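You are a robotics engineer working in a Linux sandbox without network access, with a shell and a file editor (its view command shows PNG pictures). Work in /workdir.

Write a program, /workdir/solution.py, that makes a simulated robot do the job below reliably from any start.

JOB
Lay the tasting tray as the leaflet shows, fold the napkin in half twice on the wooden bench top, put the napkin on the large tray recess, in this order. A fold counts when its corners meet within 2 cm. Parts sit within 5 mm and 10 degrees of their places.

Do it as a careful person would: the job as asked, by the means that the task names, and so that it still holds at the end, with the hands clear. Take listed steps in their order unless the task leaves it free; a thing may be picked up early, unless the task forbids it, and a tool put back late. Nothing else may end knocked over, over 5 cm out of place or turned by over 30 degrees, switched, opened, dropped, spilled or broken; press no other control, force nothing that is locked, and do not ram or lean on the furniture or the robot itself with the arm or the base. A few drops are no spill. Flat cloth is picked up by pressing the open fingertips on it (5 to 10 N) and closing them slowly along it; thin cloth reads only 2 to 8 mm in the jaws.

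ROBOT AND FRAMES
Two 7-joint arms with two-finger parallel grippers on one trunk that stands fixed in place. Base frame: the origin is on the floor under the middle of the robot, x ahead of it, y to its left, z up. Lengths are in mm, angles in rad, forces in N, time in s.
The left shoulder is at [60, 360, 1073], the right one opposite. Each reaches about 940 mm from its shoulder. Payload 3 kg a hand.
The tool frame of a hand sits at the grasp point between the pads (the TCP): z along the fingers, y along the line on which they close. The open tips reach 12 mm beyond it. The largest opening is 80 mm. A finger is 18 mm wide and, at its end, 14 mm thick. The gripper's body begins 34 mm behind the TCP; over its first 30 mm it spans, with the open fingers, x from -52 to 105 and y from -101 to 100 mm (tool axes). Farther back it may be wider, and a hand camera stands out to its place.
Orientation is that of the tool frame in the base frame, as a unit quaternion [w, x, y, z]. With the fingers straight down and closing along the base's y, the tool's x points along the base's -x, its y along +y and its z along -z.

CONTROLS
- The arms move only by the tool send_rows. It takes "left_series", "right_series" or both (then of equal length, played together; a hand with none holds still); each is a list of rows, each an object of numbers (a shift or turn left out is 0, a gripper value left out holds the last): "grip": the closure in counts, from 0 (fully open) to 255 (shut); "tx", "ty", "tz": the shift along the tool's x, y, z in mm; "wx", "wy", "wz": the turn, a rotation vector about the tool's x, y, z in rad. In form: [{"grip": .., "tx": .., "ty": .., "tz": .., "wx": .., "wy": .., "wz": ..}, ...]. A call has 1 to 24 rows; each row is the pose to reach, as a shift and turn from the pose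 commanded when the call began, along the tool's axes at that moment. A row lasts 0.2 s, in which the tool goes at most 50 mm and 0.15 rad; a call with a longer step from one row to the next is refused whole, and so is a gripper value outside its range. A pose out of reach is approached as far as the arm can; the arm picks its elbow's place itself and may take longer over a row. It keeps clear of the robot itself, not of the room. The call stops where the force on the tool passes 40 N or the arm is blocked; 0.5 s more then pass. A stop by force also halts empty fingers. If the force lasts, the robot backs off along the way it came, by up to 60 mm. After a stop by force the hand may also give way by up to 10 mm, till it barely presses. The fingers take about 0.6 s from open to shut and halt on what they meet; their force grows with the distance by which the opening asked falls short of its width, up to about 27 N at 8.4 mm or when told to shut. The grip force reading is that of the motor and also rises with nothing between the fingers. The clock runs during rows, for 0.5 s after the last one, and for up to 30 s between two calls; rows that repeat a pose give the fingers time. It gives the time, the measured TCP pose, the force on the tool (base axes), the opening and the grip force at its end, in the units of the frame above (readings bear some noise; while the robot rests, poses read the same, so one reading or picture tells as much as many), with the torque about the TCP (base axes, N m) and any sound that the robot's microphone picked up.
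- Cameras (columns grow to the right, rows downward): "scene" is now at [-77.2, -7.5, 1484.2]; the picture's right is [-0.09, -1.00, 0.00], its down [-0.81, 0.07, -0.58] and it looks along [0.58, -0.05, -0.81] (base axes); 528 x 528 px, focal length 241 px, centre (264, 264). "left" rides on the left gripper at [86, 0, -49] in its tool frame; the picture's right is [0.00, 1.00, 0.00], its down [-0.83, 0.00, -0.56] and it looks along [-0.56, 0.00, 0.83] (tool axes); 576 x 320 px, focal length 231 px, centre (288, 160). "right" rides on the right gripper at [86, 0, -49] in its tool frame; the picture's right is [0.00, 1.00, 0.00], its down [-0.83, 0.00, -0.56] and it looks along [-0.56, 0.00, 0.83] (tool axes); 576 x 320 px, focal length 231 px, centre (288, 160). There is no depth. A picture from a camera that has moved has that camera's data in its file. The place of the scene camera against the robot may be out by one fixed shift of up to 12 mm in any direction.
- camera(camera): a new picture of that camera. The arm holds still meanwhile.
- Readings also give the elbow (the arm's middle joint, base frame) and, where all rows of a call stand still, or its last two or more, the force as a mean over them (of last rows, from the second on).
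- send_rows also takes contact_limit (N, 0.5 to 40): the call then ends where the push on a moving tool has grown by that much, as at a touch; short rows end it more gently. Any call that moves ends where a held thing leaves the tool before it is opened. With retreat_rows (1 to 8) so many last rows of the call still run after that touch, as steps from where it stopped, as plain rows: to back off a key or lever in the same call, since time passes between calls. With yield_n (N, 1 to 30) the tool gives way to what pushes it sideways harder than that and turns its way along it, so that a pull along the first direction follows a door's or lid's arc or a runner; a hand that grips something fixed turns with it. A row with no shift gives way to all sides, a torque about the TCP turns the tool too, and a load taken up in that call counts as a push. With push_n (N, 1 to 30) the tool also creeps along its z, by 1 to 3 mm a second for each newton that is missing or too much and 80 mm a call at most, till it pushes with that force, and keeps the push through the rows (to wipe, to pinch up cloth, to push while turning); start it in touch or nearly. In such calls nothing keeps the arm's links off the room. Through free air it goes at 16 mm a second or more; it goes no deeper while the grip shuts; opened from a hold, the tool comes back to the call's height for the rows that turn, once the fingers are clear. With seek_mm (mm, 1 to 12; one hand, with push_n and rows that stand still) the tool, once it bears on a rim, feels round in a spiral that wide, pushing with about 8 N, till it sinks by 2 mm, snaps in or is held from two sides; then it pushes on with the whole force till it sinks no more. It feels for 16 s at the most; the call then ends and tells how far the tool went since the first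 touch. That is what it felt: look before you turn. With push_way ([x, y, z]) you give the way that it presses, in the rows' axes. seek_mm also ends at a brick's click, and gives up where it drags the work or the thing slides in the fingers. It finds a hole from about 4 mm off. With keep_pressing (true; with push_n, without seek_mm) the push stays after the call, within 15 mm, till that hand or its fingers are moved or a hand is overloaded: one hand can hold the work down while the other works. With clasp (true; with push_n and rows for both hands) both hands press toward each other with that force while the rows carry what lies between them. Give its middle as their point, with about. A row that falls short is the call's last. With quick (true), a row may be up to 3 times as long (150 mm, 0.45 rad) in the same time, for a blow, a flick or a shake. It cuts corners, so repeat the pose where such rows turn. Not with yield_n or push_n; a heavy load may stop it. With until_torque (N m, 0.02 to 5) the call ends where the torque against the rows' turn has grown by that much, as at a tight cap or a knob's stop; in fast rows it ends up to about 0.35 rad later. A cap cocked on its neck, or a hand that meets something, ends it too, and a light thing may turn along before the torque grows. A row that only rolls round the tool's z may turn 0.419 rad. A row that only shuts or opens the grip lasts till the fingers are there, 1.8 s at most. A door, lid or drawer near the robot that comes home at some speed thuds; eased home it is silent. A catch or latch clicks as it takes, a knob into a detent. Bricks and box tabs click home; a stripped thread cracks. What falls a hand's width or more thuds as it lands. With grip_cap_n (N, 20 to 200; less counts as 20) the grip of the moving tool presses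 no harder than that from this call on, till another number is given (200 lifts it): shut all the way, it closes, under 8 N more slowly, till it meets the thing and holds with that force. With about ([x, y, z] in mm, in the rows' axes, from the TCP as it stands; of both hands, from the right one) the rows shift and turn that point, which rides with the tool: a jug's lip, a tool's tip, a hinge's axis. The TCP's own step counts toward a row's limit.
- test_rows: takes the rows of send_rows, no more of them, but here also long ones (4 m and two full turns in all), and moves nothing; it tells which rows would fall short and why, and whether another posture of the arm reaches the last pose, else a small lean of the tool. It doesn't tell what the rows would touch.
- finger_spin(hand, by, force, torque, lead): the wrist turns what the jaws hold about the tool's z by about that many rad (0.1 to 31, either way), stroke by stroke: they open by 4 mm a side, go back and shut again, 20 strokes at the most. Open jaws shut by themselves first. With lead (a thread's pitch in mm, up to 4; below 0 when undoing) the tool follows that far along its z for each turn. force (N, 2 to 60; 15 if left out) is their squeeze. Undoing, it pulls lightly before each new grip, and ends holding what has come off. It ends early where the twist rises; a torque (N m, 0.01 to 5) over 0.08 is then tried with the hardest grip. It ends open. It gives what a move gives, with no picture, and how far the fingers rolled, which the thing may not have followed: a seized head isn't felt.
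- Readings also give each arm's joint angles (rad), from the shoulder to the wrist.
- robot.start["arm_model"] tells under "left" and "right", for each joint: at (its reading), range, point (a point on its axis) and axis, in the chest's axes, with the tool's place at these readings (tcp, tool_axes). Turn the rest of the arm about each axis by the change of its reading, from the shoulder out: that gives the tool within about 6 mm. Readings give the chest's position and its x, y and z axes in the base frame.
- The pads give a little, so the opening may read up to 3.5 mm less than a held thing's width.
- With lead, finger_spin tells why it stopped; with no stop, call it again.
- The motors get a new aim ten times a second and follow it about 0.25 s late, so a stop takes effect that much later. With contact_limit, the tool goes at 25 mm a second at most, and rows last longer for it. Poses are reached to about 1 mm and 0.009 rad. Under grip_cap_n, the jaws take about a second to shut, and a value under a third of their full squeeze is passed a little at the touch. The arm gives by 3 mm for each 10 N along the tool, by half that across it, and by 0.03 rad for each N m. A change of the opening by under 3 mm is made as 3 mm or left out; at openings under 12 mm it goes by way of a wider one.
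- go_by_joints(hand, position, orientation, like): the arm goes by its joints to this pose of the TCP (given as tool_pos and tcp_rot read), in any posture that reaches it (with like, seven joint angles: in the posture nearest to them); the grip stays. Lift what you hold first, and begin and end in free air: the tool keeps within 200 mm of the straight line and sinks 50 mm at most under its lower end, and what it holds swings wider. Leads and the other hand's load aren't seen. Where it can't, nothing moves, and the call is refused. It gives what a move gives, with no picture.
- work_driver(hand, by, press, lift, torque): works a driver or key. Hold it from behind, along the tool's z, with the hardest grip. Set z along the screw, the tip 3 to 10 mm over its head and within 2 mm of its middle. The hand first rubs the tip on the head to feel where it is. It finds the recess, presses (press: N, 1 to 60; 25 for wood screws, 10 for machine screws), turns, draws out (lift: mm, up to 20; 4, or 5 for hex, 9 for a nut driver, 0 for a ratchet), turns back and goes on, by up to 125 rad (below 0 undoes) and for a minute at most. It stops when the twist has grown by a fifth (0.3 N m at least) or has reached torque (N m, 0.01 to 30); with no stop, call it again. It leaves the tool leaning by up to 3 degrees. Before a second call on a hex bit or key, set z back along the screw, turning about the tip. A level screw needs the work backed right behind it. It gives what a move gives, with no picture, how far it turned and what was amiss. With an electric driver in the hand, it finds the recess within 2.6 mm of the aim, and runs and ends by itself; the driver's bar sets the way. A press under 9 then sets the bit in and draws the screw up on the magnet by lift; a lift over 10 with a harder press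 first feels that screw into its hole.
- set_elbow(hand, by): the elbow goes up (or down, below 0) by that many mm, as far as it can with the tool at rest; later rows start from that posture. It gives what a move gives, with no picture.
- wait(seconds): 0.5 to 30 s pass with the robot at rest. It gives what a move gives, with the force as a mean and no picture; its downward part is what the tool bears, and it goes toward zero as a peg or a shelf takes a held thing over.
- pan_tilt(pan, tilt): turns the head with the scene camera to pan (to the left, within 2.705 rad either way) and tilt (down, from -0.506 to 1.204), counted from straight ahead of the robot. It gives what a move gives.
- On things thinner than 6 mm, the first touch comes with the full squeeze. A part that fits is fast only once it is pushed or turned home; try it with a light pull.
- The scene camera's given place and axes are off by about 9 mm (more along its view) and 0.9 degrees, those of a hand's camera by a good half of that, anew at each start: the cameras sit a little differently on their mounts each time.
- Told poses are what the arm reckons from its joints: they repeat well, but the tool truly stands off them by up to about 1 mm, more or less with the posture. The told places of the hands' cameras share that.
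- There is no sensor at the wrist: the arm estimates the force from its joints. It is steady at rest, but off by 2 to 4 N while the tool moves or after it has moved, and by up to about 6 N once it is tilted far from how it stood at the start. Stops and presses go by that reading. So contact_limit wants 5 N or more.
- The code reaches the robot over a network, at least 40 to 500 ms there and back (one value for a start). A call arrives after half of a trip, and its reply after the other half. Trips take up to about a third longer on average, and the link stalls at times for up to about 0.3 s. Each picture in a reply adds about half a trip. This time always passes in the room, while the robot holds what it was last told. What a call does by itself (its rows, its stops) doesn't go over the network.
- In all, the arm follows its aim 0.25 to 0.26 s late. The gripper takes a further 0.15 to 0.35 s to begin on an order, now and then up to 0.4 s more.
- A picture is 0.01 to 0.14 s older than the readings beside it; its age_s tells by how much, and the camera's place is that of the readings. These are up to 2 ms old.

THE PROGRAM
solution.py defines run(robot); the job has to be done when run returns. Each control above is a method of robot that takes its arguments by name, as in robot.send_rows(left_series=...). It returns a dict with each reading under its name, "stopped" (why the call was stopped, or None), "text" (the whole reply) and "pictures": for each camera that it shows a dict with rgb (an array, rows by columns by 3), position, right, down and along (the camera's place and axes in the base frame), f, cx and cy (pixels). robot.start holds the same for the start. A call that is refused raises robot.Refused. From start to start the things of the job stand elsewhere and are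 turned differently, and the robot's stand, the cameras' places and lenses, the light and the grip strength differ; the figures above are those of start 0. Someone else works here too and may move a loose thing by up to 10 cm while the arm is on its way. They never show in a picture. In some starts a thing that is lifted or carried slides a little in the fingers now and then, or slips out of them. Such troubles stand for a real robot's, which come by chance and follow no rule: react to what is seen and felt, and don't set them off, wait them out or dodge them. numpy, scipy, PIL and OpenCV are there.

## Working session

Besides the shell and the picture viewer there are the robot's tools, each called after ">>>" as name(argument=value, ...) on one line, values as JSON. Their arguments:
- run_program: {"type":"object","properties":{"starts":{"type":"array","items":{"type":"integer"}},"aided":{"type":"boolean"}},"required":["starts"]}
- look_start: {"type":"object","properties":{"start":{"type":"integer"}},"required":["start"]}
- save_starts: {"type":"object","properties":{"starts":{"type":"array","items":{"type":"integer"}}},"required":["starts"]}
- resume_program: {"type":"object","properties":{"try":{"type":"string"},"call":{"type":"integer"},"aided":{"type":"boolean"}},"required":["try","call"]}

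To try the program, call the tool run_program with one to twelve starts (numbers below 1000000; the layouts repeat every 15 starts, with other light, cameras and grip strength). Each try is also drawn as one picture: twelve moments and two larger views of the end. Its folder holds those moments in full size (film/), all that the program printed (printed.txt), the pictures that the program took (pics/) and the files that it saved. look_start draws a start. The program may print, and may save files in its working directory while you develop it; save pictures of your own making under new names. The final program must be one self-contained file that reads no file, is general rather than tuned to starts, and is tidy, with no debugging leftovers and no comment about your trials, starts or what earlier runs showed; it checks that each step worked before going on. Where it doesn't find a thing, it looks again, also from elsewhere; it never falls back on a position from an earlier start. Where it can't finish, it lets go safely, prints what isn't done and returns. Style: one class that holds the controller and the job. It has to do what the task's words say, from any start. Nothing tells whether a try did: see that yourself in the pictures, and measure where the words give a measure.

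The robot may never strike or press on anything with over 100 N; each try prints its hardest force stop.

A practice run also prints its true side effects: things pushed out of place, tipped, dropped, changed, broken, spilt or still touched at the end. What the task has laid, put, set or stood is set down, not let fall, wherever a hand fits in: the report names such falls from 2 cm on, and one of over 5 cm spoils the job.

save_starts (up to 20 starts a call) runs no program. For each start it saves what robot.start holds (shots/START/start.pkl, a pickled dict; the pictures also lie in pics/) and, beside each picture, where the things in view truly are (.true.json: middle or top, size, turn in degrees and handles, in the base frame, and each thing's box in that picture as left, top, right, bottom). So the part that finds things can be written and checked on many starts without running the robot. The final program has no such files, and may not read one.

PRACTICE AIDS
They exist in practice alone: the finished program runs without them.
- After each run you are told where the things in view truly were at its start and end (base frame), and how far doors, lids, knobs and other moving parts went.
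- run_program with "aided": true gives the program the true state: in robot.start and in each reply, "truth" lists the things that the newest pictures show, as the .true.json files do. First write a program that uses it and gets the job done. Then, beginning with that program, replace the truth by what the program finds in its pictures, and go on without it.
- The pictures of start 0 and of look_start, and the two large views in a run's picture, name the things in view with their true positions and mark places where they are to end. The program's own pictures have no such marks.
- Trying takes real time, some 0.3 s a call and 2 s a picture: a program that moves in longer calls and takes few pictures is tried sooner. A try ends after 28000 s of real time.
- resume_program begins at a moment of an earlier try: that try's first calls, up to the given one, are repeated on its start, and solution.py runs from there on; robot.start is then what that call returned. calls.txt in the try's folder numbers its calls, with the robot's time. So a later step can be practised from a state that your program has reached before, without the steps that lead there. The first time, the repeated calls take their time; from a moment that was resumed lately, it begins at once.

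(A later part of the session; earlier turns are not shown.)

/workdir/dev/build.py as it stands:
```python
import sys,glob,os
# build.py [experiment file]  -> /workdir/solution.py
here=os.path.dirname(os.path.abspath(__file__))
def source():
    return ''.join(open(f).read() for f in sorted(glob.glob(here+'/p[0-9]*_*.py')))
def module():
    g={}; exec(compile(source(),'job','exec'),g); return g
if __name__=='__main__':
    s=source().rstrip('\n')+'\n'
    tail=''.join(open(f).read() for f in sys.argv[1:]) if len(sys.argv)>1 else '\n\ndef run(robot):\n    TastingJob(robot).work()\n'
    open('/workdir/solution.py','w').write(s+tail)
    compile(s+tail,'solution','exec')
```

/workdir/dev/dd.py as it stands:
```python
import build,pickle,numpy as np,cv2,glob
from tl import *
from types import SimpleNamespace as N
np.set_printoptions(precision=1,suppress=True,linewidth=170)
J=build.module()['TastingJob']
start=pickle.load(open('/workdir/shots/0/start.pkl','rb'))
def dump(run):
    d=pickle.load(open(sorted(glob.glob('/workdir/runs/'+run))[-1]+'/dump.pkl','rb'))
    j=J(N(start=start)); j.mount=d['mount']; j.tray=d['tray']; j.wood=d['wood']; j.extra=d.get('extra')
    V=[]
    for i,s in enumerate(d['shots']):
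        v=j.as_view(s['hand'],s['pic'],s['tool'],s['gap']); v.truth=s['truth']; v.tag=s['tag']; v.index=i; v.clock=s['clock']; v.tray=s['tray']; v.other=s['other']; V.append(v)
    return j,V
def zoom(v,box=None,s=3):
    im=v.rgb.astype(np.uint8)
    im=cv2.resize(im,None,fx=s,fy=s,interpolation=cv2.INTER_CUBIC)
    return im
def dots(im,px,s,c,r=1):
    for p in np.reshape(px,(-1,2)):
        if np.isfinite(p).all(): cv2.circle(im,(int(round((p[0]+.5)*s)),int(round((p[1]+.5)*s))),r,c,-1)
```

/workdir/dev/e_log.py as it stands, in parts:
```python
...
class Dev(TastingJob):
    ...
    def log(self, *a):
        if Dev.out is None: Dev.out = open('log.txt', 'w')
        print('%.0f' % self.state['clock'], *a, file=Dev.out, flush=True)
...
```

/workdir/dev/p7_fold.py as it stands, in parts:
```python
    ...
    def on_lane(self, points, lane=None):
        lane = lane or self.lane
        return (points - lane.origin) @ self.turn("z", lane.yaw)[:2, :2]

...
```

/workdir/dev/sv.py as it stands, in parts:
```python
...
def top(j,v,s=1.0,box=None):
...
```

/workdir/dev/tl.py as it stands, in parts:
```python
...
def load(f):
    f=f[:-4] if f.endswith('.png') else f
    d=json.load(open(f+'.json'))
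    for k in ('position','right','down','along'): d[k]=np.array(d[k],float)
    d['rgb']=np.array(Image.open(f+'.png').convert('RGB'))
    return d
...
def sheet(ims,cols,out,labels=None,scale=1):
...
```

View /tmp/a.png

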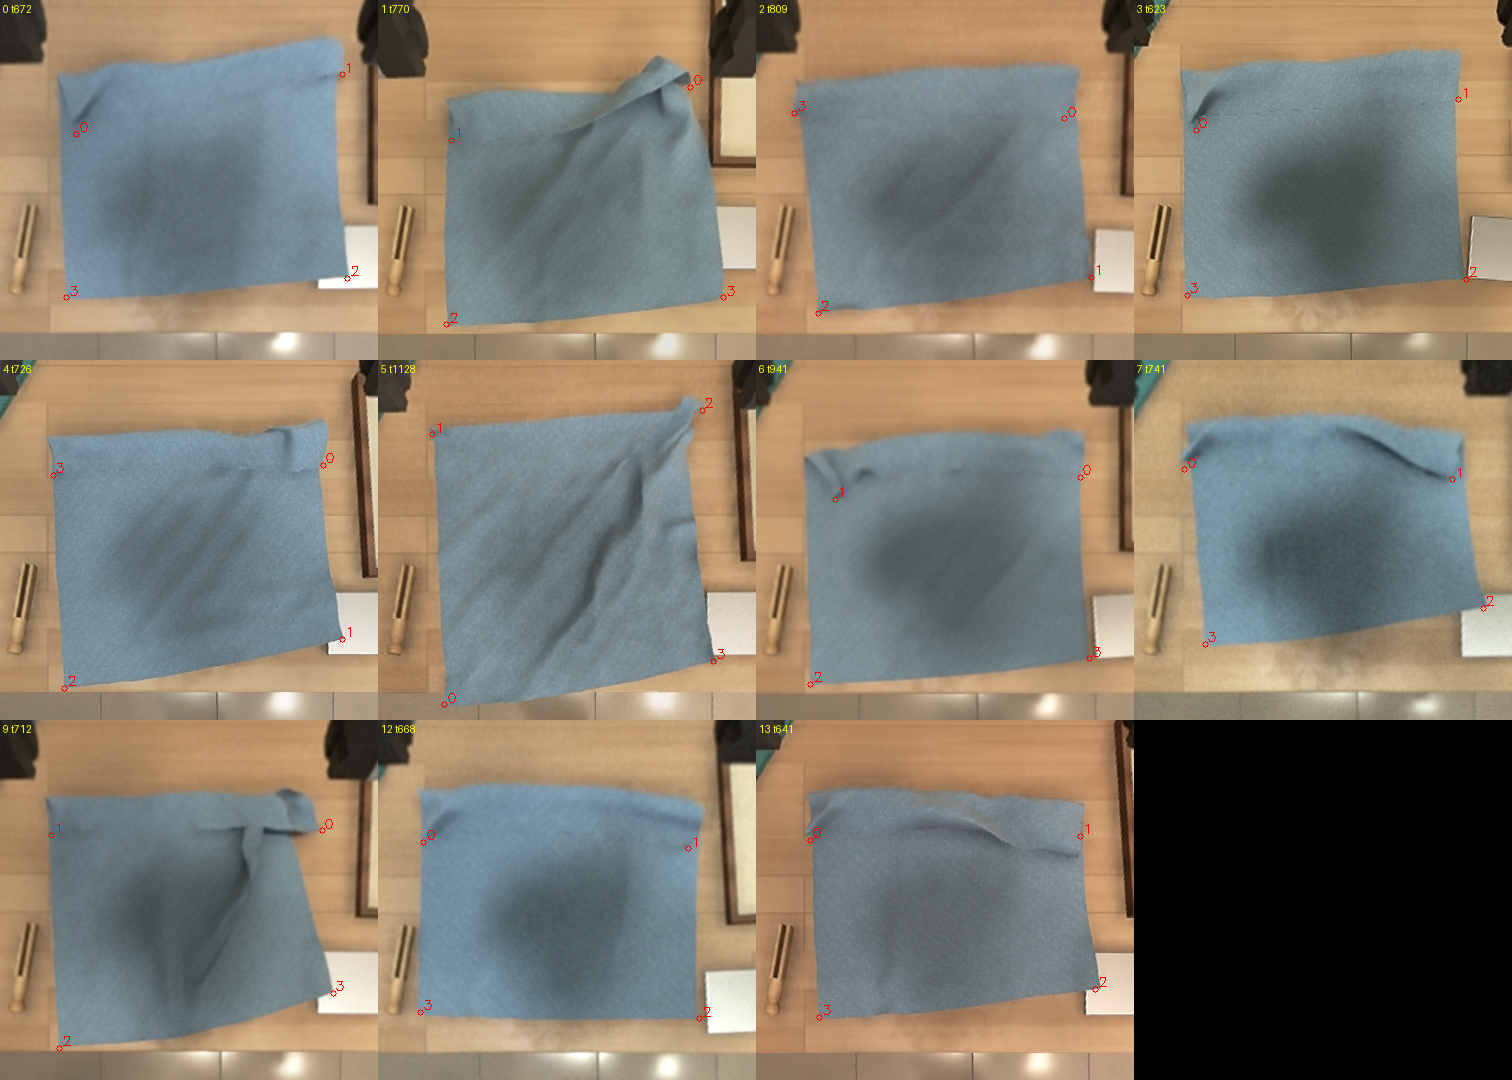

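```bash
cd /workdir/runs; for s in 1 4 5 6 12 13; do echo == $s; awk '/MARK middles \[/{p=1} p{print; n++} n>9{exit}' 053_start$s/log.txt | cut -c1-200; done
```

```text
== 1
770 MARK middles [[[9, 131], [165, 131]], [[37, -171], [192, -160]]] 273,-139,10 216,126,3 11,134,1 39,-174,1
789 touch [(np.float64(1.6), -1.2), (np.float64(1.4), 1.5)]
792 pinch l y-90 p-0 gap 1.9 c1@40; r y97 p14 gap 1.9 c0@71;
803 stretch 246 -> 265 of 275
809 SNAP hang -37,-162,47 -8,146,51 -3,151,67 -43,-146,43
835 MARK folded 311 True 321x155 fill 0.97 [ 7 13] 56,-165,10 46,151,1 45,158,1 52,-153,8
835 STEP second_fold
844 touch [(np.float64(1.8), -1.4)]
859 touch [(np.float64(2.0), 1.0)]
875 MARK strip 3.0 len 286 sides 76 76 -24,63,-3 286,76,1 291,77,1 -10,75,-2
== 4
726 MARK middles [[[8, 137], [163, 147]], [[61, -169], [215, -147]]] 255,-149,1 62,-171,9 7,138,1 244,151,5
745 touch [(np.float64(1.4), 2.4), (np.float64(1.4), 1.0)]
754 pinch l y-86 p0 gap 2.0 c3@69; r y99 p14 gap 2.0 c0@40;
764 stretch 254 -> 264 of 275
769 SNAP hang -11,-172,76 -37,-144,40 -36,168,64 -21,132,42
795 MARK folded 311 False 337x167 fill 0.89 [24 39] 71,-176,7 44,-148,4 49,161,1 44,138,1
795 corner [599. 324.] -51 open 98 blunt 1 True True c2@3
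795 MARK middles None 71,-176,7 44,-148,4 49,161,1 44,138,1
809 touch [(np.float64(1.8), 1.3)]
814 pinch l y-181 p-0 gap 2.2 c2@145;
== 5
1128 MARK middles [[[-15, 134], [141, 142]], [[39, -163], [193, -141]]] -12,136,0 288,149,14 315,-150,11 36,-163,12
1144 touch [(np.float64(0.9), 1.3), (np.float64(2.2), 1.5)]
1149 pinch l y-86 p-0 gap 2.0 c1@134; r y99 p0 gap 2.0 c2@123;
1158 stretch 240 -> 265 of 275
1163 SNAP hang -30,160,49 -13,140,54 19,-165,85 -50,-146,43
1176 Traceback (most recent call last):
  File "solution.py", line 2206, in run
    j.do_napkin()
    ~~~~~~~~~~~^^
  File "solution.py", line 2023, in do_napkin
== 6
941 MARK middles [[[11, 148], [167, 152]], [[40, -158], [196, -149]]] 241,-150,2 216,122,9 11,149,1 39,-161,1
962 touch [(np.float64(2.1), 1.9), (np.float64(1.2), 1.4)]
967 pinch l y-88 p-0 gap 1.9 c1@38; r y94 p22 gap 1.9 c0@45;
978 stretch 257 -> 257 of 275
984 SNAP hang -25,-170,72 -6,128,48 -19,153,46 -38,-151,40
1011 MARK folded 311 True 330x160 fill 0.93 [17 26] 69,-168,9 47,141,1 46,158,1 49,-153,1
1011 STEP second_fold
1021 touch [(np.float64(2.4), 1.2)]
1035 touch [(np.float64(2.5), 0.8)]
1050 MARK strip 1.3 len 295 sides 76 78 -24,58,-11 279,79,1 296,79,1 -9,78,-3
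== 12
668 MARK middles [[[44, 164], [200, 161]], [[42, -143], [198, -142]]] 234,160,12 229,-134,10 40,-147,1 45,163,7
684 touch [(np.float64(1.2), 1.6), (np.float64(2.4), 0.0)]
692 pinch l y-92 p-0 gap 4.0 c0@29; r y90 p7 gap 2.1 c1@22;
700 stretch 257 -> 265 of 275
705 SNAP hang -24,165,51 -33,-145,46 -47,-153,42 -45,154,45
728 MARK folded 311 True 318x159 fill 0.96 [11 12] 54,164,4 56,-150,4 47,-156,7 49,154,8
728 STEP second_fold
736 touch [(np.float64(1.5), 2.0)]
748 touch [(np.float64(1.4), 1.4)]
760 MARK strip 1.8 len 289 sides 78 76 294,71,4 -16,72,-4 -22,79,-5 284,75,9
== 13
641 MARK middles [[[41, 139], [196, 146]], [[71, -175], [225, -152]]] 237,150,12 242,-151,2 72,-167,14 41,139,1
657 touch [(np.float64(1.9), 0.2), (np.float64(2.7), -0.7)]
662 pinch l y-87 p0 gap 1.9 c0@35; r y98 p22 gap 2.2 c1@28;
671 stretch 253 -> 265 of 275
676 SNAP hang 26,107,65 -36,-160,181 -10,-86,-7 -25,163,46
698 MARK folded 311 False 329x225 fill 0.74 [ 62 214] 58,105,1 172,-161,4 -31,-86,-38 48,166,2
698 corner [596. 329.] -48 open 96 blunt 2 True True c3@2
698 MARK middles None 58,105,1 172,-161,4 -31,-86,-38 48,166,2
710 touch [(np.float64(10.0), -0.9)]
718 pinch l y-185 p-0 gap 2.4 c0@117;
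```

```bash
cd /workdir/runs; for s in 0 1 2 3 4 6 7 9 12 13; do echo == $s; grep -B6 -m1 'MARK middles \[' 053_start$s/log.txt | grep -E 'SNAP|stretch|middles' | cut -c1-200; done; cat /workdir/dev/lr.py /workdir/dev/hs.py
```

```text
== 0
645 stretch 223 -> 261 of 450
649 SNAP hang -73,144,328 -53,-149,333 -87,-130,79 -60,119,54
672 MARK middles [[[41, 133], [196, 141]], [[64, -177], [219, -162]]] 222,125,17 288,-170,7 62,-176,7 40,136,1
== 1
739 stretch 223 -> 230 of 450
743 SNAP hang -60,-141,292 -68,122,336 -29,101,42 -110,-129,57
770 MARK middles [[[9, 131], [165, 131]], [[37, -171], [192, -160]]] 273,-139,10 216,126,3 11,134,1 39,-174,1
== 2
777 stretch 223 -> 302 of 450
781 SNAP hang -74,-142,306 -53,-147,84 -65,130,48 -72,164,330
809 MARK middles [[[29, 138], [183, 152]], [[64, -159], [219, -147]]] 240,-133,2 64,-163,1 24,141,12 246,167,3
== 3
595 stretch 223 -> 268 of 450
599 SNAP hang -75,151,326 -66,-153,326 -80,-144,84 -59,138,57
623 MARK middles [[[41, 151], [196, 153]], [[63, -155], [218, -146]]] 226,141,13 260,-151,2 61,-159,1 43,151,1
== 4
696 stretch 222 -> 255 of 450
700 SNAP hang -54,-149,326 -33,-144,77 -76,142,40 -72,138,332
726 MARK middles [[[8, 137], [163, 147]], [[61, -169], [215, -147]]] 255,-149,1 62,-171,9 7,138,1 244,151,5
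== 6
908 stretch 223 -> 298 of 450
913 SNAP hang -65,-152,312 -64,147,322 -33,144,34 -65,-160,59
941 MARK middles [[[11, 148], [167, 152]], [[40, -158], [196, -149]]] 241,-150,2 216,122,9 11,149,1 39,-161,1
== 7
714 stretch 221 -> 272 of 450
718 SNAP hang -75,153,328 -77,-155,310 -76,-148,100 -37,133,58
741 MARK middles [[[52, 130], [207, 142]], [[95, -180], [248, -155]]] 247,155,16 237,-143,2 94,-178,13 53,131,3
== 9
681 stretch 222 -> 263 of 450
685 SNAP hang -65,-137,301 -69,137,336 -67,147,32 -63,-145,78
712 MARK middles [[[7, 142], [162, 151]], [[66, -161], [215, -119]]] 246,-148,1 241,153,2 4,144,1 65,-160,7
== 12
641 stretch 222 -> 301 of 450
645 SNAP hang -74,166,327 -75,-143,303 -79,-142,68 -20,150,59
668 MARK middles [[[44, 164], [200, 161]], [[42, -143], [198, -142]]] 234,160,12 229,-134,10 40,-147,1 45,163,7
== 13
615 stretch 222 -> 264 of 450
618 SNAP hang -74,147,328 -81,-145,322 -82,-153,90 -55,130,54
641 MARK middles [[[41, 139], [196, 146]], [[71, -175], [225, -152]]] 237,150,12 242,-151,2 72,-167,14 41,139,1
import sys
from dd import *
# lr.py RUN cols scale hand(l/r/b) t0 t1 [crop x0 y0 x1 y1]: a run's pictures in order, upright, with true corners
j,V=dump(sys.argv[1]); s=float(sys.argv[3]); ims=[];lab=[]
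for v in V:
    if (sys.argv[4]=='b' or v.hand[0]==sys.argv[4]) and float(sys.argv[5])<=v.clock<=float(sys.argv[6]):
        im=np.clip(zoom(v,s=s)*(200/np.percentile(v.rgb[...,0],85)),0,255).astype(np.uint8)
        for tt in v.truth:
            if tt['name']=='napkin':
                for k,p in enumerate(j.project(v,np.array(tt['own_corners'],float))):
                    q=tuple(int(x) for x in np.clip((p+.5)*s,-999,9999)); cv2.circle(im,q,3,(255,0,0),1); cv2.putText(im,str(k),(q[0]+3,q[1]-3),0,0.5,(255,255,0))
        if len(sys.argv)>7:
            x0,y0,x1,y1=[int(float(a)*s) for a in sys.argv[7:11]]; im=im[y0:y1,x0:x1]
        ims.append(np.ascontiguousarray(im)); lab.append('t%.0f %s'%(v.clock,v.hand[0]))
sheet(ims,int(sys.argv[2]),'/tmp/a.png',lab,1); print(len(ims))
import sys,glob,pickle
from dd import *
# hs.py RUN cols size [i j ...]: crops of the scene pictures taken while the napkin hangs
def crop(pic,truth,size):
    pos=np.array(pic['position']); A=np.array([pic[k] for k in('right','down','along')])
    pr=lambda p:(lambda l:np.array([pic['cx'],pic['cy']])+pic['f']*l[...,:2]/l[...,2:])((np.array(p,float)-pos)@A.T)
    t=[t for t in truth if t['name']=='napkin']
    if not t: return np.zeros((size,size,3),np.uint8)
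    C=pr(t[0]['own_corners']); c=(C.max(0)+C.min(0))/2; h=70; s=size/(2*h)
    M=np.array([[s,0,size/2-s*c[0]],[0,s,size/2-s*c[1]]])
    im=cv2.warpAffine(np.asarray(pic['rgb'])[...,:3].astype(np.uint8),M,(size,size),flags=cv2.INTER_CUBIC)
    for k,p in enumerate(C): 
        q=tuple(int(v) for v in (p-c)*s+size/2); cv2.circle(im,q,2,(255,0,0),-1); cv2.putText(im,str(k),(q[0]+3,q[1]-3),0,0.45,(255,255,0))
    return im
if __name__=='__main__':
    ims=[];lab=[]
    for name in sys.argv[1].split(','):
        D=pickle.load(open('/workdir/runs/%s/dump.pkl'%name,'rb'))
        for i,(tag,clock,pic,truth) in enumerate(D['extra']):
            if len(sys.argv)<=4 or str(i) in sys.argv[4:]: ims.append(crop(pic,truth,int(sys.argv[3]))); lab.append('%s %d t%.0f'%(name[9:],i,clock))
    sheet(ims,int(sys.argv[2]),'/tmp/a.png',lab,1); print(len(ims))
```

```bash
cd /workdir/dev; cat dd.py; cat > t_mid.py <<'E'
import sys,pickle
from dd import *
for s in sys.argv[1:]:
    j,V=dump(s); j.lane=pickle.load(open('/workdir/runs/%s/dump.pkl'%s,'rb'))['more']['lane']
    for i,v in enumerate(V):
        if 'first_fold' in v.tag and v.hand=='left':
            print(s)
            for w in (V[i-1],v,V[i+1]):
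                C=[np.array(t['own_corners'],float) for t in w.truth if t['name']=='napkin']
                print('  ',w.hand[0],j.on_lane(w.tool[0][:2]).round(1),'z%.1f'%(w.tool[0][2]-740),'roll %.2f'%np.degrees(np.arcsin(w.tool[1][2,1])), C and np.c_[j.on_lane(C[0][:,:2]),C[0][:,2]-740].round().astype(int).tolist())
E
python3 t_mid.py 053_start{1,4,5,6,12,13}; cat > t_m2.py <<'E'
import sys,pickle
from dd import *
ims=[];lab=[]
for s in sys.argv[1:]:
    j,V=dump(s)
    for v in V:
        if 'first_fold' in v.tag:
            im=np.clip(zoom(v,s=1)*(200/np.percentile(v.rgb[...,0],85)),0,255).astype(np.uint8)
            ims.append(np.ascontiguousarray(im[:,60:516])); lab.append('%s %s'%(s[4:],v.hand[0]))
sheet(ims,4,'/tmp/a.png',lab,1)
E
python3 t_m2.py 053_start{1,4,5,6,12,13}
```

```text
import build,pickle,numpy as np,cv2,glob
from tl import *
from types import SimpleNamespace as N
np.set_printoptions(precision=1,suppress=True,linewidth=170)
J=build.module()['TastingJob']
start=pickle.load(open('/workdir/shots/0/start.pkl','rb'))
def dump(run):
    d=pickle.load(open(sorted(glob.glob('/workdir/runs/'+run))[-1]+'/dump.pkl','rb'))
    j=J(N(start=start)); j.mount=d['mount']; j.tray=d['tray']; j.wood=d['wood']; j.extra=d.get('extra')
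    V=[]
    for i,s in enumerate(d['shots']):
        v=j.as_view(s['hand'],s['pic'],s['tool'],s['gap']); v.truth=s['truth']; v.tag=s['tag']; v.index=i; v.clock=s['clock']; v.tray=s['tray']; v.other=s['other']; V.append(v)
    return j,V
def zoom(v,box=None,s=3):
    im=v.rgb.astype(np.uint8)
    im=cv2.resize(im,None,fx=s,fy=s,interpolation=cv2.INTER_CUBIC)
    return im
def dots(im,px,s,c,r=1):
    for p in np.reshape(px,(-1,2)):
        if np.isfinite(p).all(): cv2.circle(im,(int(round((p[0]+.5)*s)),int(round((p[1]+.5)*s))),r,c,-1)
053_start1
   l [106.8   0.1] z289.9 roll -0.01 [[273, -139, 10], [216, 126, 3], [11, 134, 1], [39, -174, 1]]
   l [166.5 106.9] z13.3 roll 0.24 [[260, -151, 7], [200, 127, 2], [27, 140, 1], [53, -173, 1]]
   r [ 190.4 -136.8] z15.5 roll -0.26 [[260, -151, 7], [200, 127, 2], [27, 140, 1], [53, -173, 1]]
053_start4
   l [106.1   0.2] z290.1 roll 0.23 [[255, -149, 1], [62, -171, 9], [7, 138, 1], [244, 151, 5]]
   l [165.6 123.2] z13.0 roll -0.08 [[240, -150, 2], [81, -171, 9], [22, 139, 1], [228, 151, 7]]
   r [ 213.1 -124. ] z15.3 roll -0.08 [[240, -150, 2], [81, -171, 9], [22, 139, 1], [228, 151, 7]]
053_start5
   l [107.    0.7] z290.6 roll -0.07 [[-12, 136, 0], [288, 149, 14], [315, -150, 11], [36, -163, 12]]
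   l [142.9 117.2] z13.2 roll 0.01 [[7, 143, 1], [272, 154, 14], [308, -149, 17], [53, -161, 15]]
   r [ 189.3 -116.5] z14.6 roll -0.03 [[7, 143, 1], [272, 154, 14], [308, -149, 17], [53, -161, 15]]
053_start6
   l [106.6   0.1] z290.1 roll 0.13 [[241, -150, 2], [216, 122, 9], [11, 149, 1], [39, -161, 1]]
   l [168.7 128.2] z13.5 roll 0.00 [[230, -150, 2], [206, 123, 8], [25, 150, 1], [58, -161, 1]]
   r [ 194.8 -125.8] z15.4 roll -0.06 [[230, -150, 2], [206, 123, 8], [25, 150, 1], [58, -161, 1]]
053_start12
   l [106.   -0.6] z289.4 roll -0.24 [[234, 160, 12], [229, -134, 10], [40, -147, 1], [45, 163, 7]]
   l [199.4 137. ] z12.7 roll 0.32 [[219, 158, 12], [207, -133, 1], [68, -153, 1], [60, 161, 7]]
   r [ 199.2 -117.9] z14.7 roll -0.79 [[219, 158, 12], [207, -133, 1], [68, -153, 1], [60, 161, 7]]
053_start13
   l [106.2   0.2] z289.6 roll -0.11 [[237, 150, 12], [242, -151, 2], [72, -167, 14], [41, 139, 1]]
   l [199.  121.7] z13.2 roll 0.16 [[220, 149, 9], [237, -148, 1], [64, -161, 10], [59, 150, 1]]
   r [ 223.3 -129.4] z16.6 roll -0.23 [[220, 149, 9], [237, -148, 1], [64, -161, 10], [59, 150, 1]]
```

View /tmp/a.png

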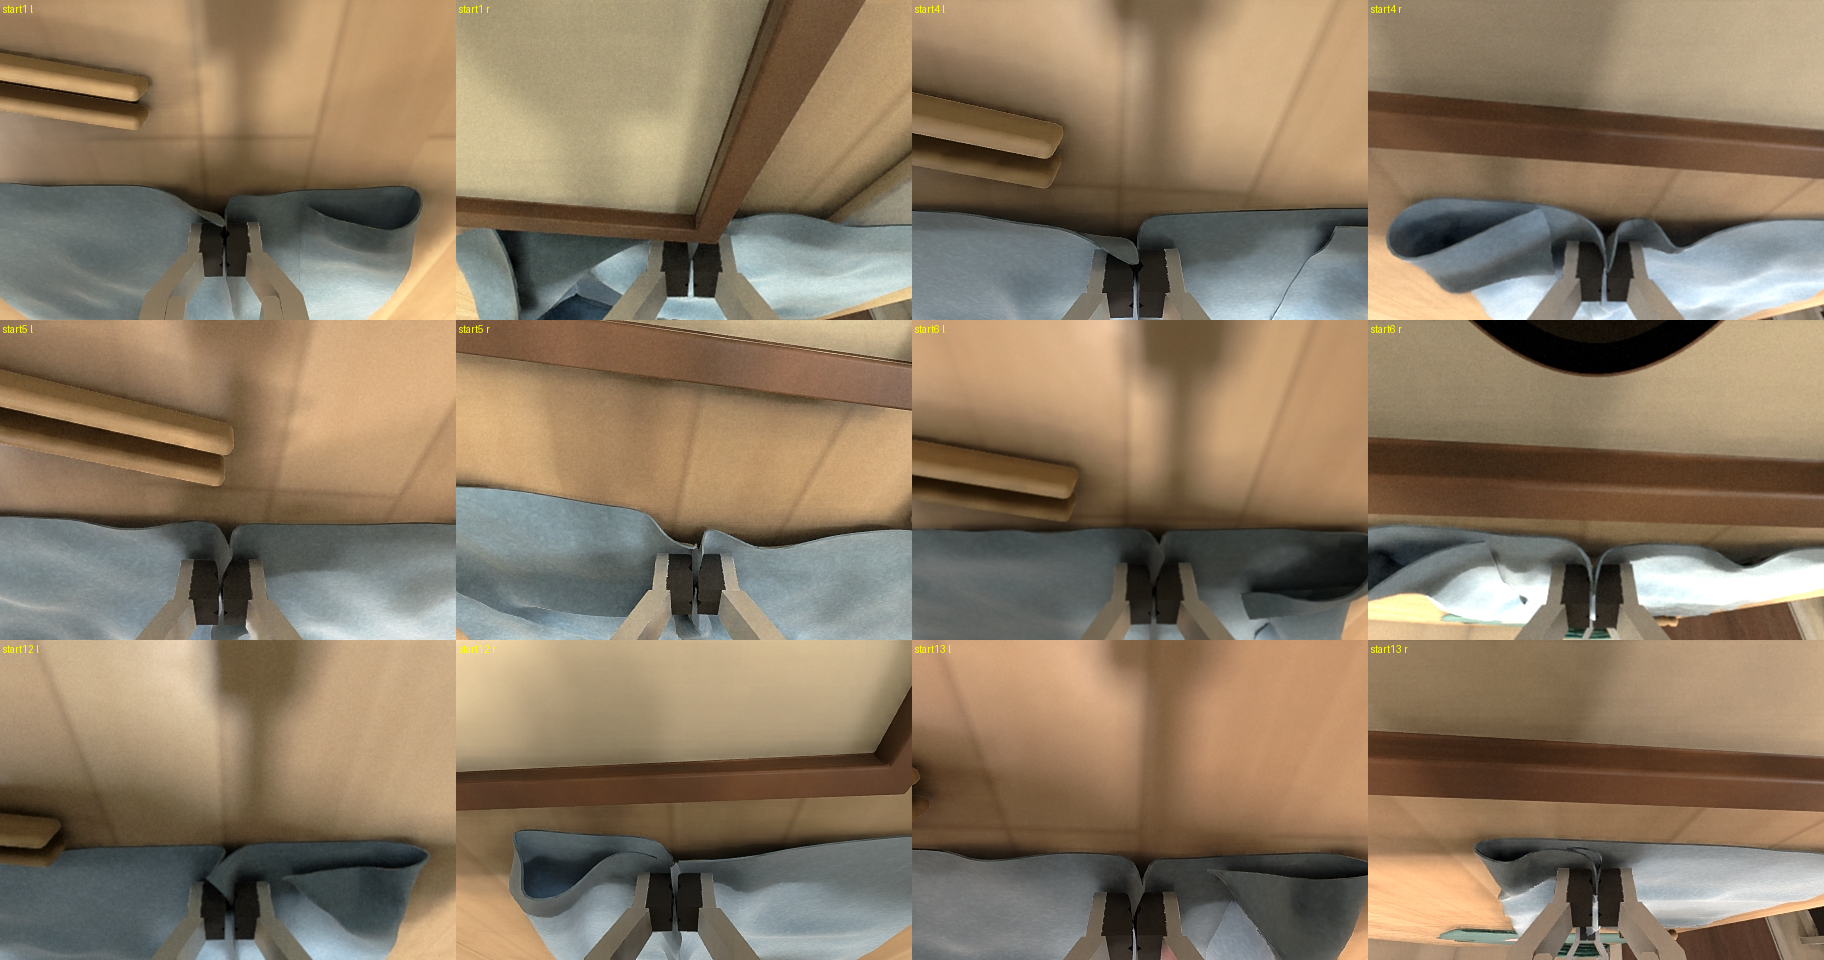

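```bash
cd /workdir/dev; cat > t_m3.py <<'E'
import sys,re
from sv import *
ims=[];lab=[]
for d in sorted(glob.glob('/workdir/runs/'+sys.argv[1]+'*'),key=lambda s:int(s.split('start')[-1].split('_')[0])):
    name=d.split('/')[-1]; T=[float(l.split()[0]) for l in open(d+'/log.txt') if re.search('MARK folded 311',l)][:int(sys.argv[4])]
    if not T: continue
    j,V=dump(name); o=pickle.load(open(d+'/dump.pkl','rb'))['more']['lane'].origin
    for t in T:
        v=[v for v in V if v.clock<=t+.6 and v.hand=='left'][-1]
        im=top(j,v,float(sys.argv[3]),(570,790,o[1]-200,o[1]+200)).astype(np.float32)
        ims.append(np.clip((im-60)*1.6,0,255).astype(np.uint8)); lab.append('%s t%.0f'%(name[9:],v.clock))
sheet(ims,int(sys.argv[2]),'/tmp/a.png',lab,1); print(len(ims))
E
python3 t_m3.py 053 2 1.9 1
```

```text
5
```

View /tmp/a.png

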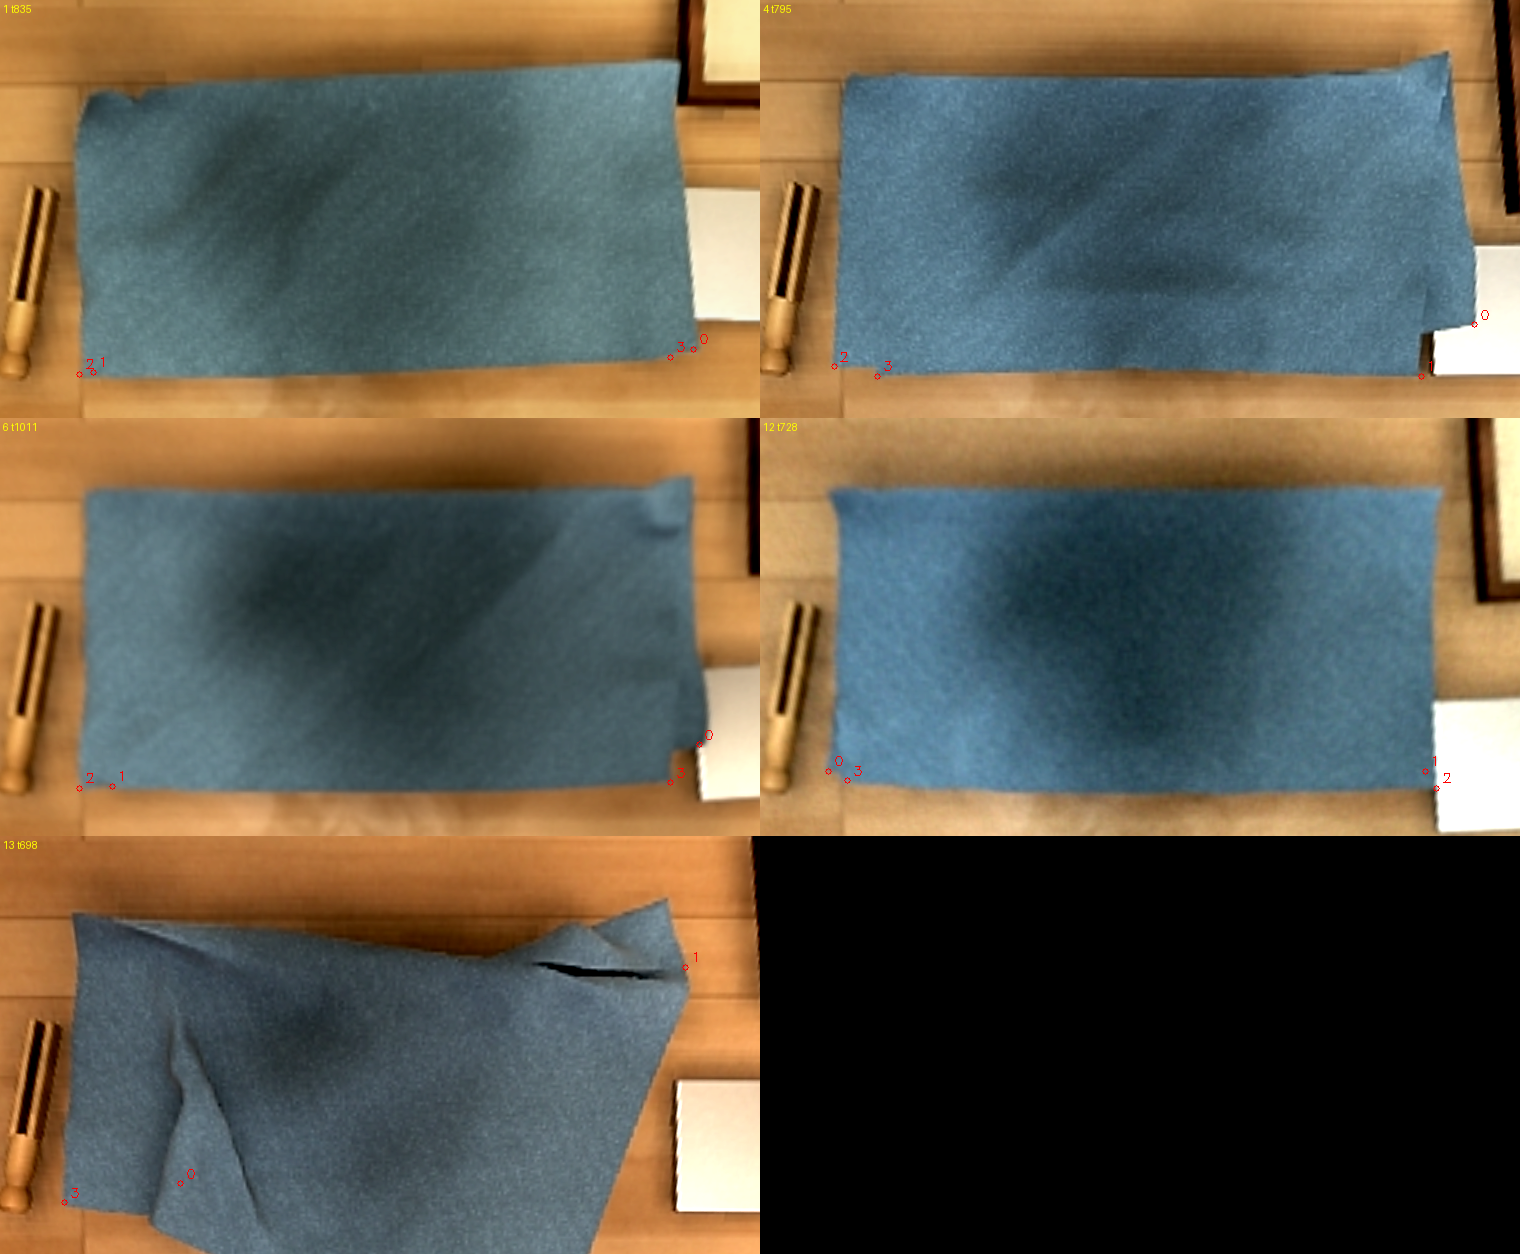

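```bash
cd /workdir/runs; awk '$1>=940 && $1<=1125' 053_start14/log.txt | cut -c1-250 | head -50; ls 053_start14 053_start14/film; grep -n "^" 053_start14/calls.txt | awk -F'[ \t]+' '{print}' | sed -n '395,440p' | cut -c1-120
```

```text
966 corner [688. 127.] -30 open 54 blunt 4 True False c2@2
966 MARK middles None 226,-106,13 317,-59,2 138,-34,7 260,-61,8
981 touch [(np.float64(2.0), 1.5)]
985 pinch l y-173 p-31 gap 2.4 c1@22 c3@58;
995 SNAP hang 59,-87,268 142,-87,204 0,-72,367 36,-69,541
1006 hangs [  45.  -41. -336.] [[7.0, 40.0, -31.0], [-76.0, 48.0, 34.0]]
1018 caught 1.8 y100 c1@51
1031 stretch 285 -> 356 of 376
1033 SNAP hang 36,-65,171 32,-207,309 63,19,165 5,176,307
1057 corner [683.  71.] 3 open 85 blunt 2 True True c0@5
1057 MARK tips [132. -92.] open 85 c0 [-4 -3] z4 c2 [55 75] z4
1059 NOTE a hand was stopped on its way to the napkin
1071 STEP draw_tail right
1105 corner [ 584. -313.] 13 open 27 blunt inf False False c0@56
1105 MARK middles None -9,-513,-114 14,-616,-166 67,-559,12 137,-446,1
1116 touch [(np.float64(6.3), 1.0)]
1122 pinch l y87 p-31 gap 4.5 c3@63;
053_start14:
calls.txt
dump.pkl
film
film.png
log.txt
pics
printed.txt
solution.py

053_start14/film:
00_0s.png
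01_54s.png
02_95s.png
03_157s.png
04_271s.png
05_379s.png
06_568s.png
07_693s.png
08_811s.png
09_964s.png
10_1089s.png
11_1235s.png
395:395 722.0 s camera
396:396 724.3 s send_rows
397:397 724.5 s camera
398:398 726.7 s send_rows
399:399 728.4 s wait
400:400 728.6 s camera
401:401 729.6 s send_rows
402:402 731.8 s send_rows
403:403 732.0 s camera
404:404 735.0 s go_by_joints
405:405 735.2 s camera
406:406 737.5 s send_rows
407:407 737.6 s camera
408:408 740.7 s send_rows
409:409 742.4 s send_rows
410:410 750.7 s send_rows
411:411 750.9 s camera
412:412 754.1 s send_rows
413:413 756.6 s send_rows
414:414 759.7 s send_rows
415:415 762.9 s send_rows
416:416 764.0 s send_rows
417:417 766.5 s send_rows
418:418 769.2 s send_rows
419:419 770.9 s send_rows
420:420 773.4 s go_by_joints
421:421 778.0 s send_rows
422:422 782.5 s send_rows
423:423 783.5 s send_rows
424:424 785.7 s go_by_joints
425:425 785.9 s camera
426:426 788.0 s send_rows
427:427 789.1 s send_rows
428:428 791.0 s send_rows
429:429 792.1 s send_rows
430:430 795.0 s go_by_joints
431:431 796.1 s send_rows
432:432 798.8 s go_by_joints
433:433 803.7 s send_rows
434:434 808.1 s send_rows
435:435 811.0 s send_rows
436:436 814.5 s send_rows
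437:437 816.2 s send_rows
438:438 817.2 s send_rows
439:439 820.6 s go_by_joints
440:440 821.7 s send_rows
```

```bash
cd /workdir/runs; awk '$2>=1057 && $2<=1106' 053_start14/calls.txt; cd ../dev; python3 lr.py 053_start14 3 1 b 1000 1106;  python3 - <<'E'
import cv2,numpy as np
a=cv2.imread('/tmp/a.png'); b=cv2.imread('/workdir/runs/053_start14/film/10_1089s.png'); print(a.shape,b.shape)
b=cv2.resize(b,(int(b.shape[1]*500/b.shape[0]),500)); b=np.pad(b,((0,0),(0,max(0,a.shape[1]-b.shape[1])),(0,0)))
cv2.imwrite('/tmp/a.png',np.r_[a,b[:,:a.shape[1]]])
E
```

```text
548 1057.2 s go_by_joints
549 1057.4 s camera
550 1059.2 s send_rows
551 1061.1 s send_rows
552 1062.8 s send_rows
553 1065.3 s go_by_joints
554 1067.2 s send_rows
555 1071.0 s go_by_joints
556 1075.8 s send_rows
557 1080.3 s send_rows
558 1083.4 s send_rows
559 1085.7 s send_rows
560 1087.4 s send_rows
561 1089.0 s send_rows
562 1093.1 s go_by_joints
563 1094.4 s send_rows
564 1096.8 s go_by_joints
565 1097.0 s camera
566 1099.0 s send_rows
567 1099.2 s camera
568 1102.0 s go_by_joints
569 1102.2 s camera
570 1104.8 s send_rows
571 1105.0 s camera
9
(960, 1728, 3) (400, 640, 3)
```

View /tmp/a.png

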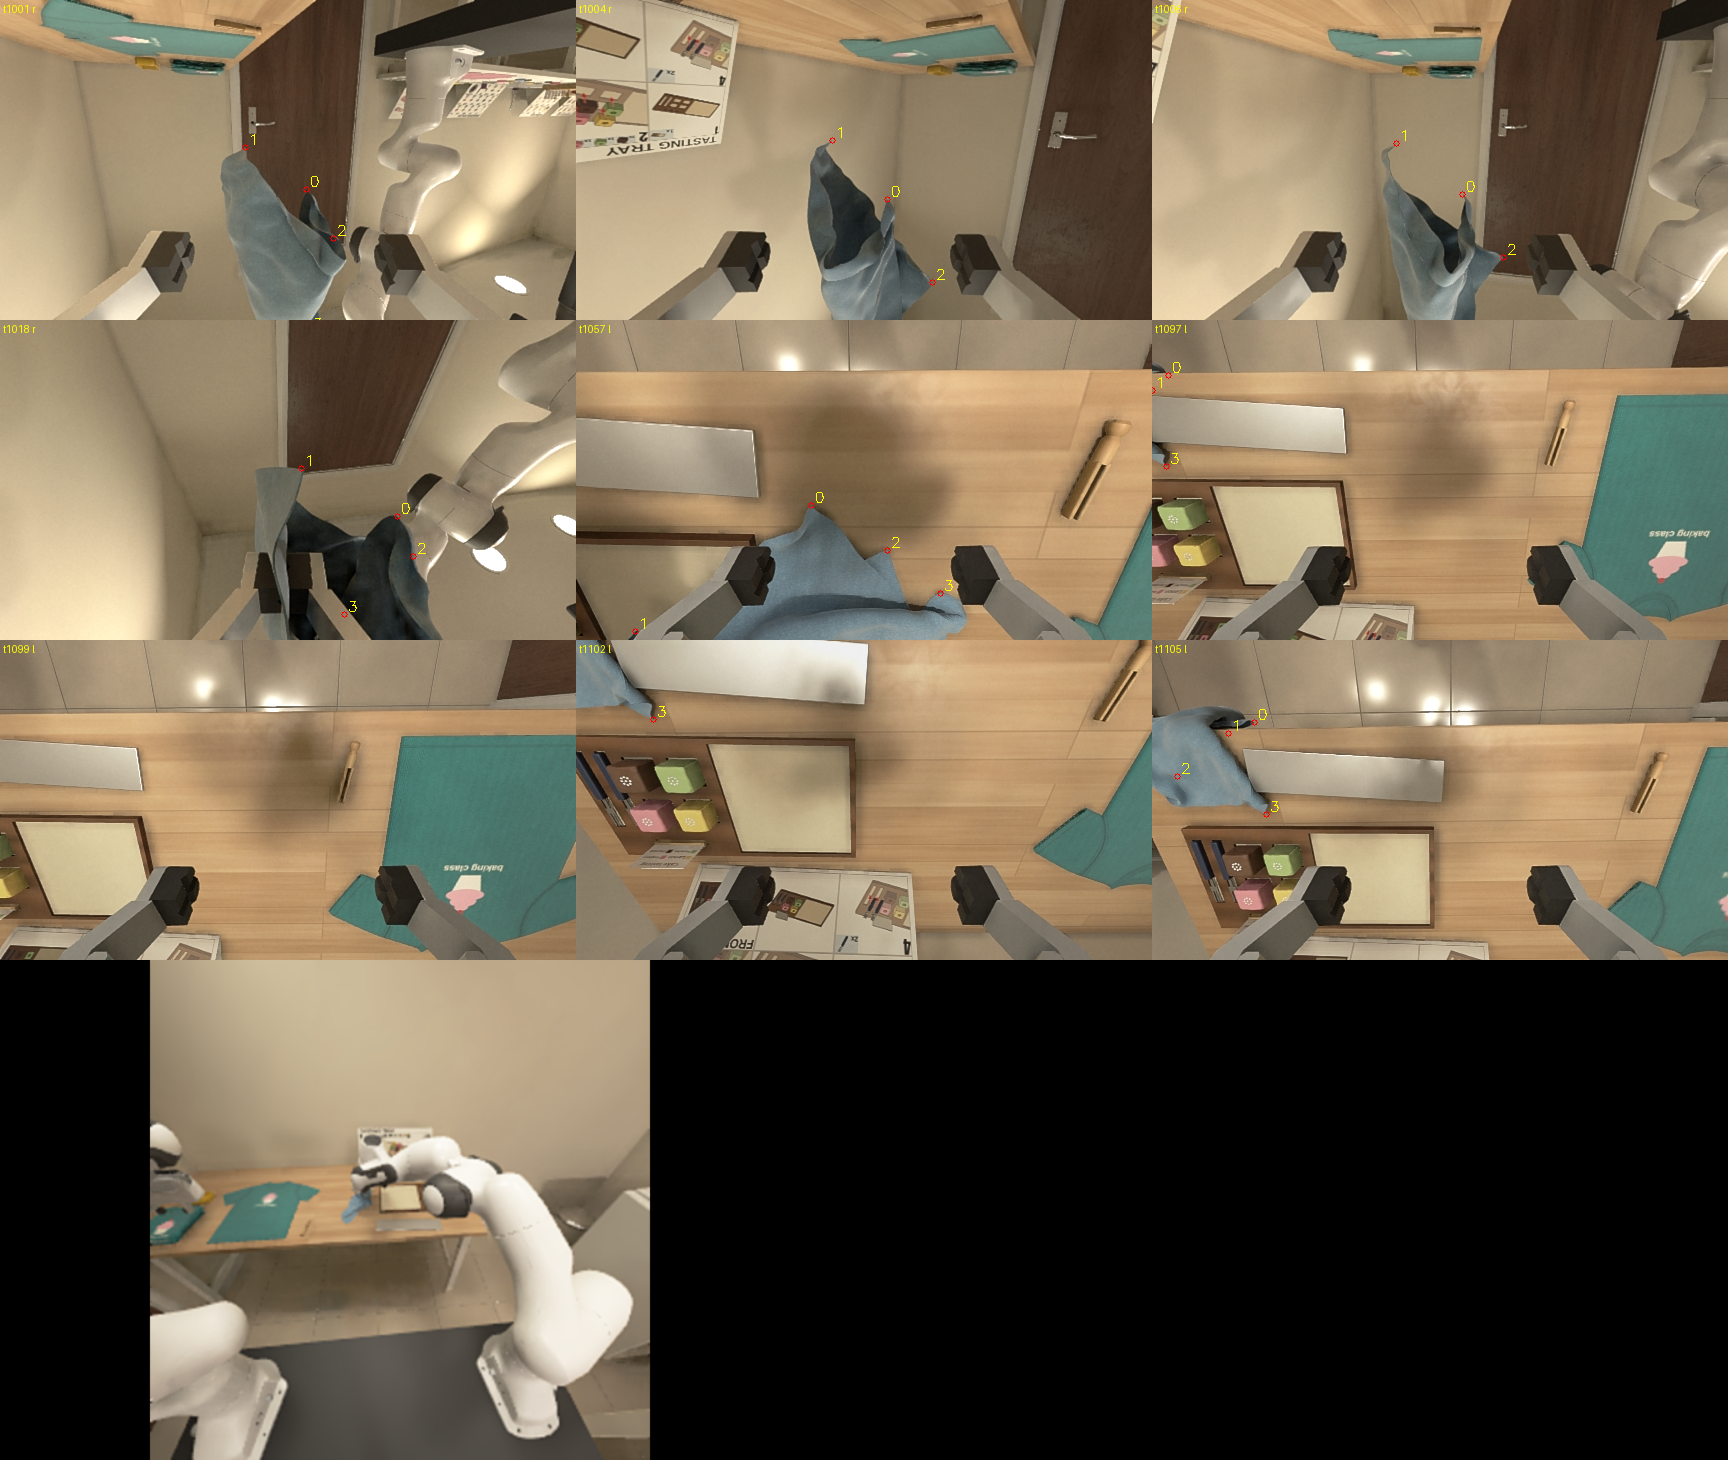

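```bash
cd /workdir/runs; awk '$1>=1050 && $1<=1100' 053_start6/log.txt | cut -c1-250; awk '$2>=1069 && $2<=1098' 053_start6/calls.txt; grep -h -B3 -A1 "did not stay" 052_start14/log.txt | cut -c1-200 | head; cd ../dev; cat > t_m4.py <<'E'
import sys,re
from sv import *
ims=[];lab=[]
for name in sys.argv[1:]:
    j,V=dump(name); o=pickle.load(open('/workdir/runs/'+name+'/dump.pkl','rb'))['more']['lane'].origin
    for v in [v for v in V if 'strip_at_brink' in v.tag][:3]:
        im=top(j,v,2.0,(500,640,o[1]-120,o[1]+90)).astype(np.float32)
        im=np.clip((im-40)*1.4,0,255).astype(np.uint8); r=int((640-o[0])*2); im[r,::4]=(255,255,0)
        ims.append(im); lab.append('%s t%.0f'%(name,v.clock))
sheet(ims,4,'/tmp/a.png',lab,1); print(len(ims))
E
python3 t_m4.py 053_start6 053_start1 053_start12 052_start14
```

```text
1050 MARK strip 1.3 len 295 sides 76 78 -24,58,-11 279,79,1 296,79,1 -9,78,-3
1061 touch [(np.float64(2.7), 1.2)]
1069 MARK strip 0.6 len 293 sides 77 77 -24,59,-19 277,78,1 294,79,1 -14,79,-6
1083 NOTE the napkin's end did not stay in the fingers
1098 MARK folded 311 True 318x157 fill 0.94 [17 28] -22,42,-23 276,65,1 293,66,1 -14,63,-7
1098 STEP second_fold
472 1069.3 s go_by_joints
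473 1069.7 s camera
474 1071.3 s send_rows
475 1075.7 s go_by_joints
476 1077.4 s send_rows
477 1080.8 s send_rows
478 1083.4 s send_rows
479 1085.8 s send_rows
480 1087.8 s send_rows
481 1089.6 s send_rows
482 1091.6 s send_rows
483 1093.5 s send_rows
484 1098.0 s go_by_joints
1006 MARK strip [551.7 172.3] 1.1 len 291 sides 77 78 -13,78,22 284,80,6 291,80,1 -18,76,-16
1016 touch [(np.float64(2.1), 0.7)]
1023 MARK strip [551.7 174.4] 0.5 len 287 sides 77 77 -22,76,17 280,79,6 287,79,1 -13,75,-24
1035 NOTE the napkin's end did not stay in the fingers
1039 Traceback (most recent call last):Traceback (most recent call last):
  File "/workdir/dev/t_m4.py", line 5, in <module>
    j,V=dump(name); o=pickle.load(open('/workdir/runs/'+name+'/dump.pkl','rb'))['more']['lane'].origin
                      ^^^^^^^^^^^^^^^^^^^^^^^^^^^^^^^^^^^^^^^^^^^^^^^^^^^^^^^^^^^^^^^^^^^^^^^^^^^^^^^^
AttributeError: 'numpy.ndarray' object has no attribute 'origin'
```

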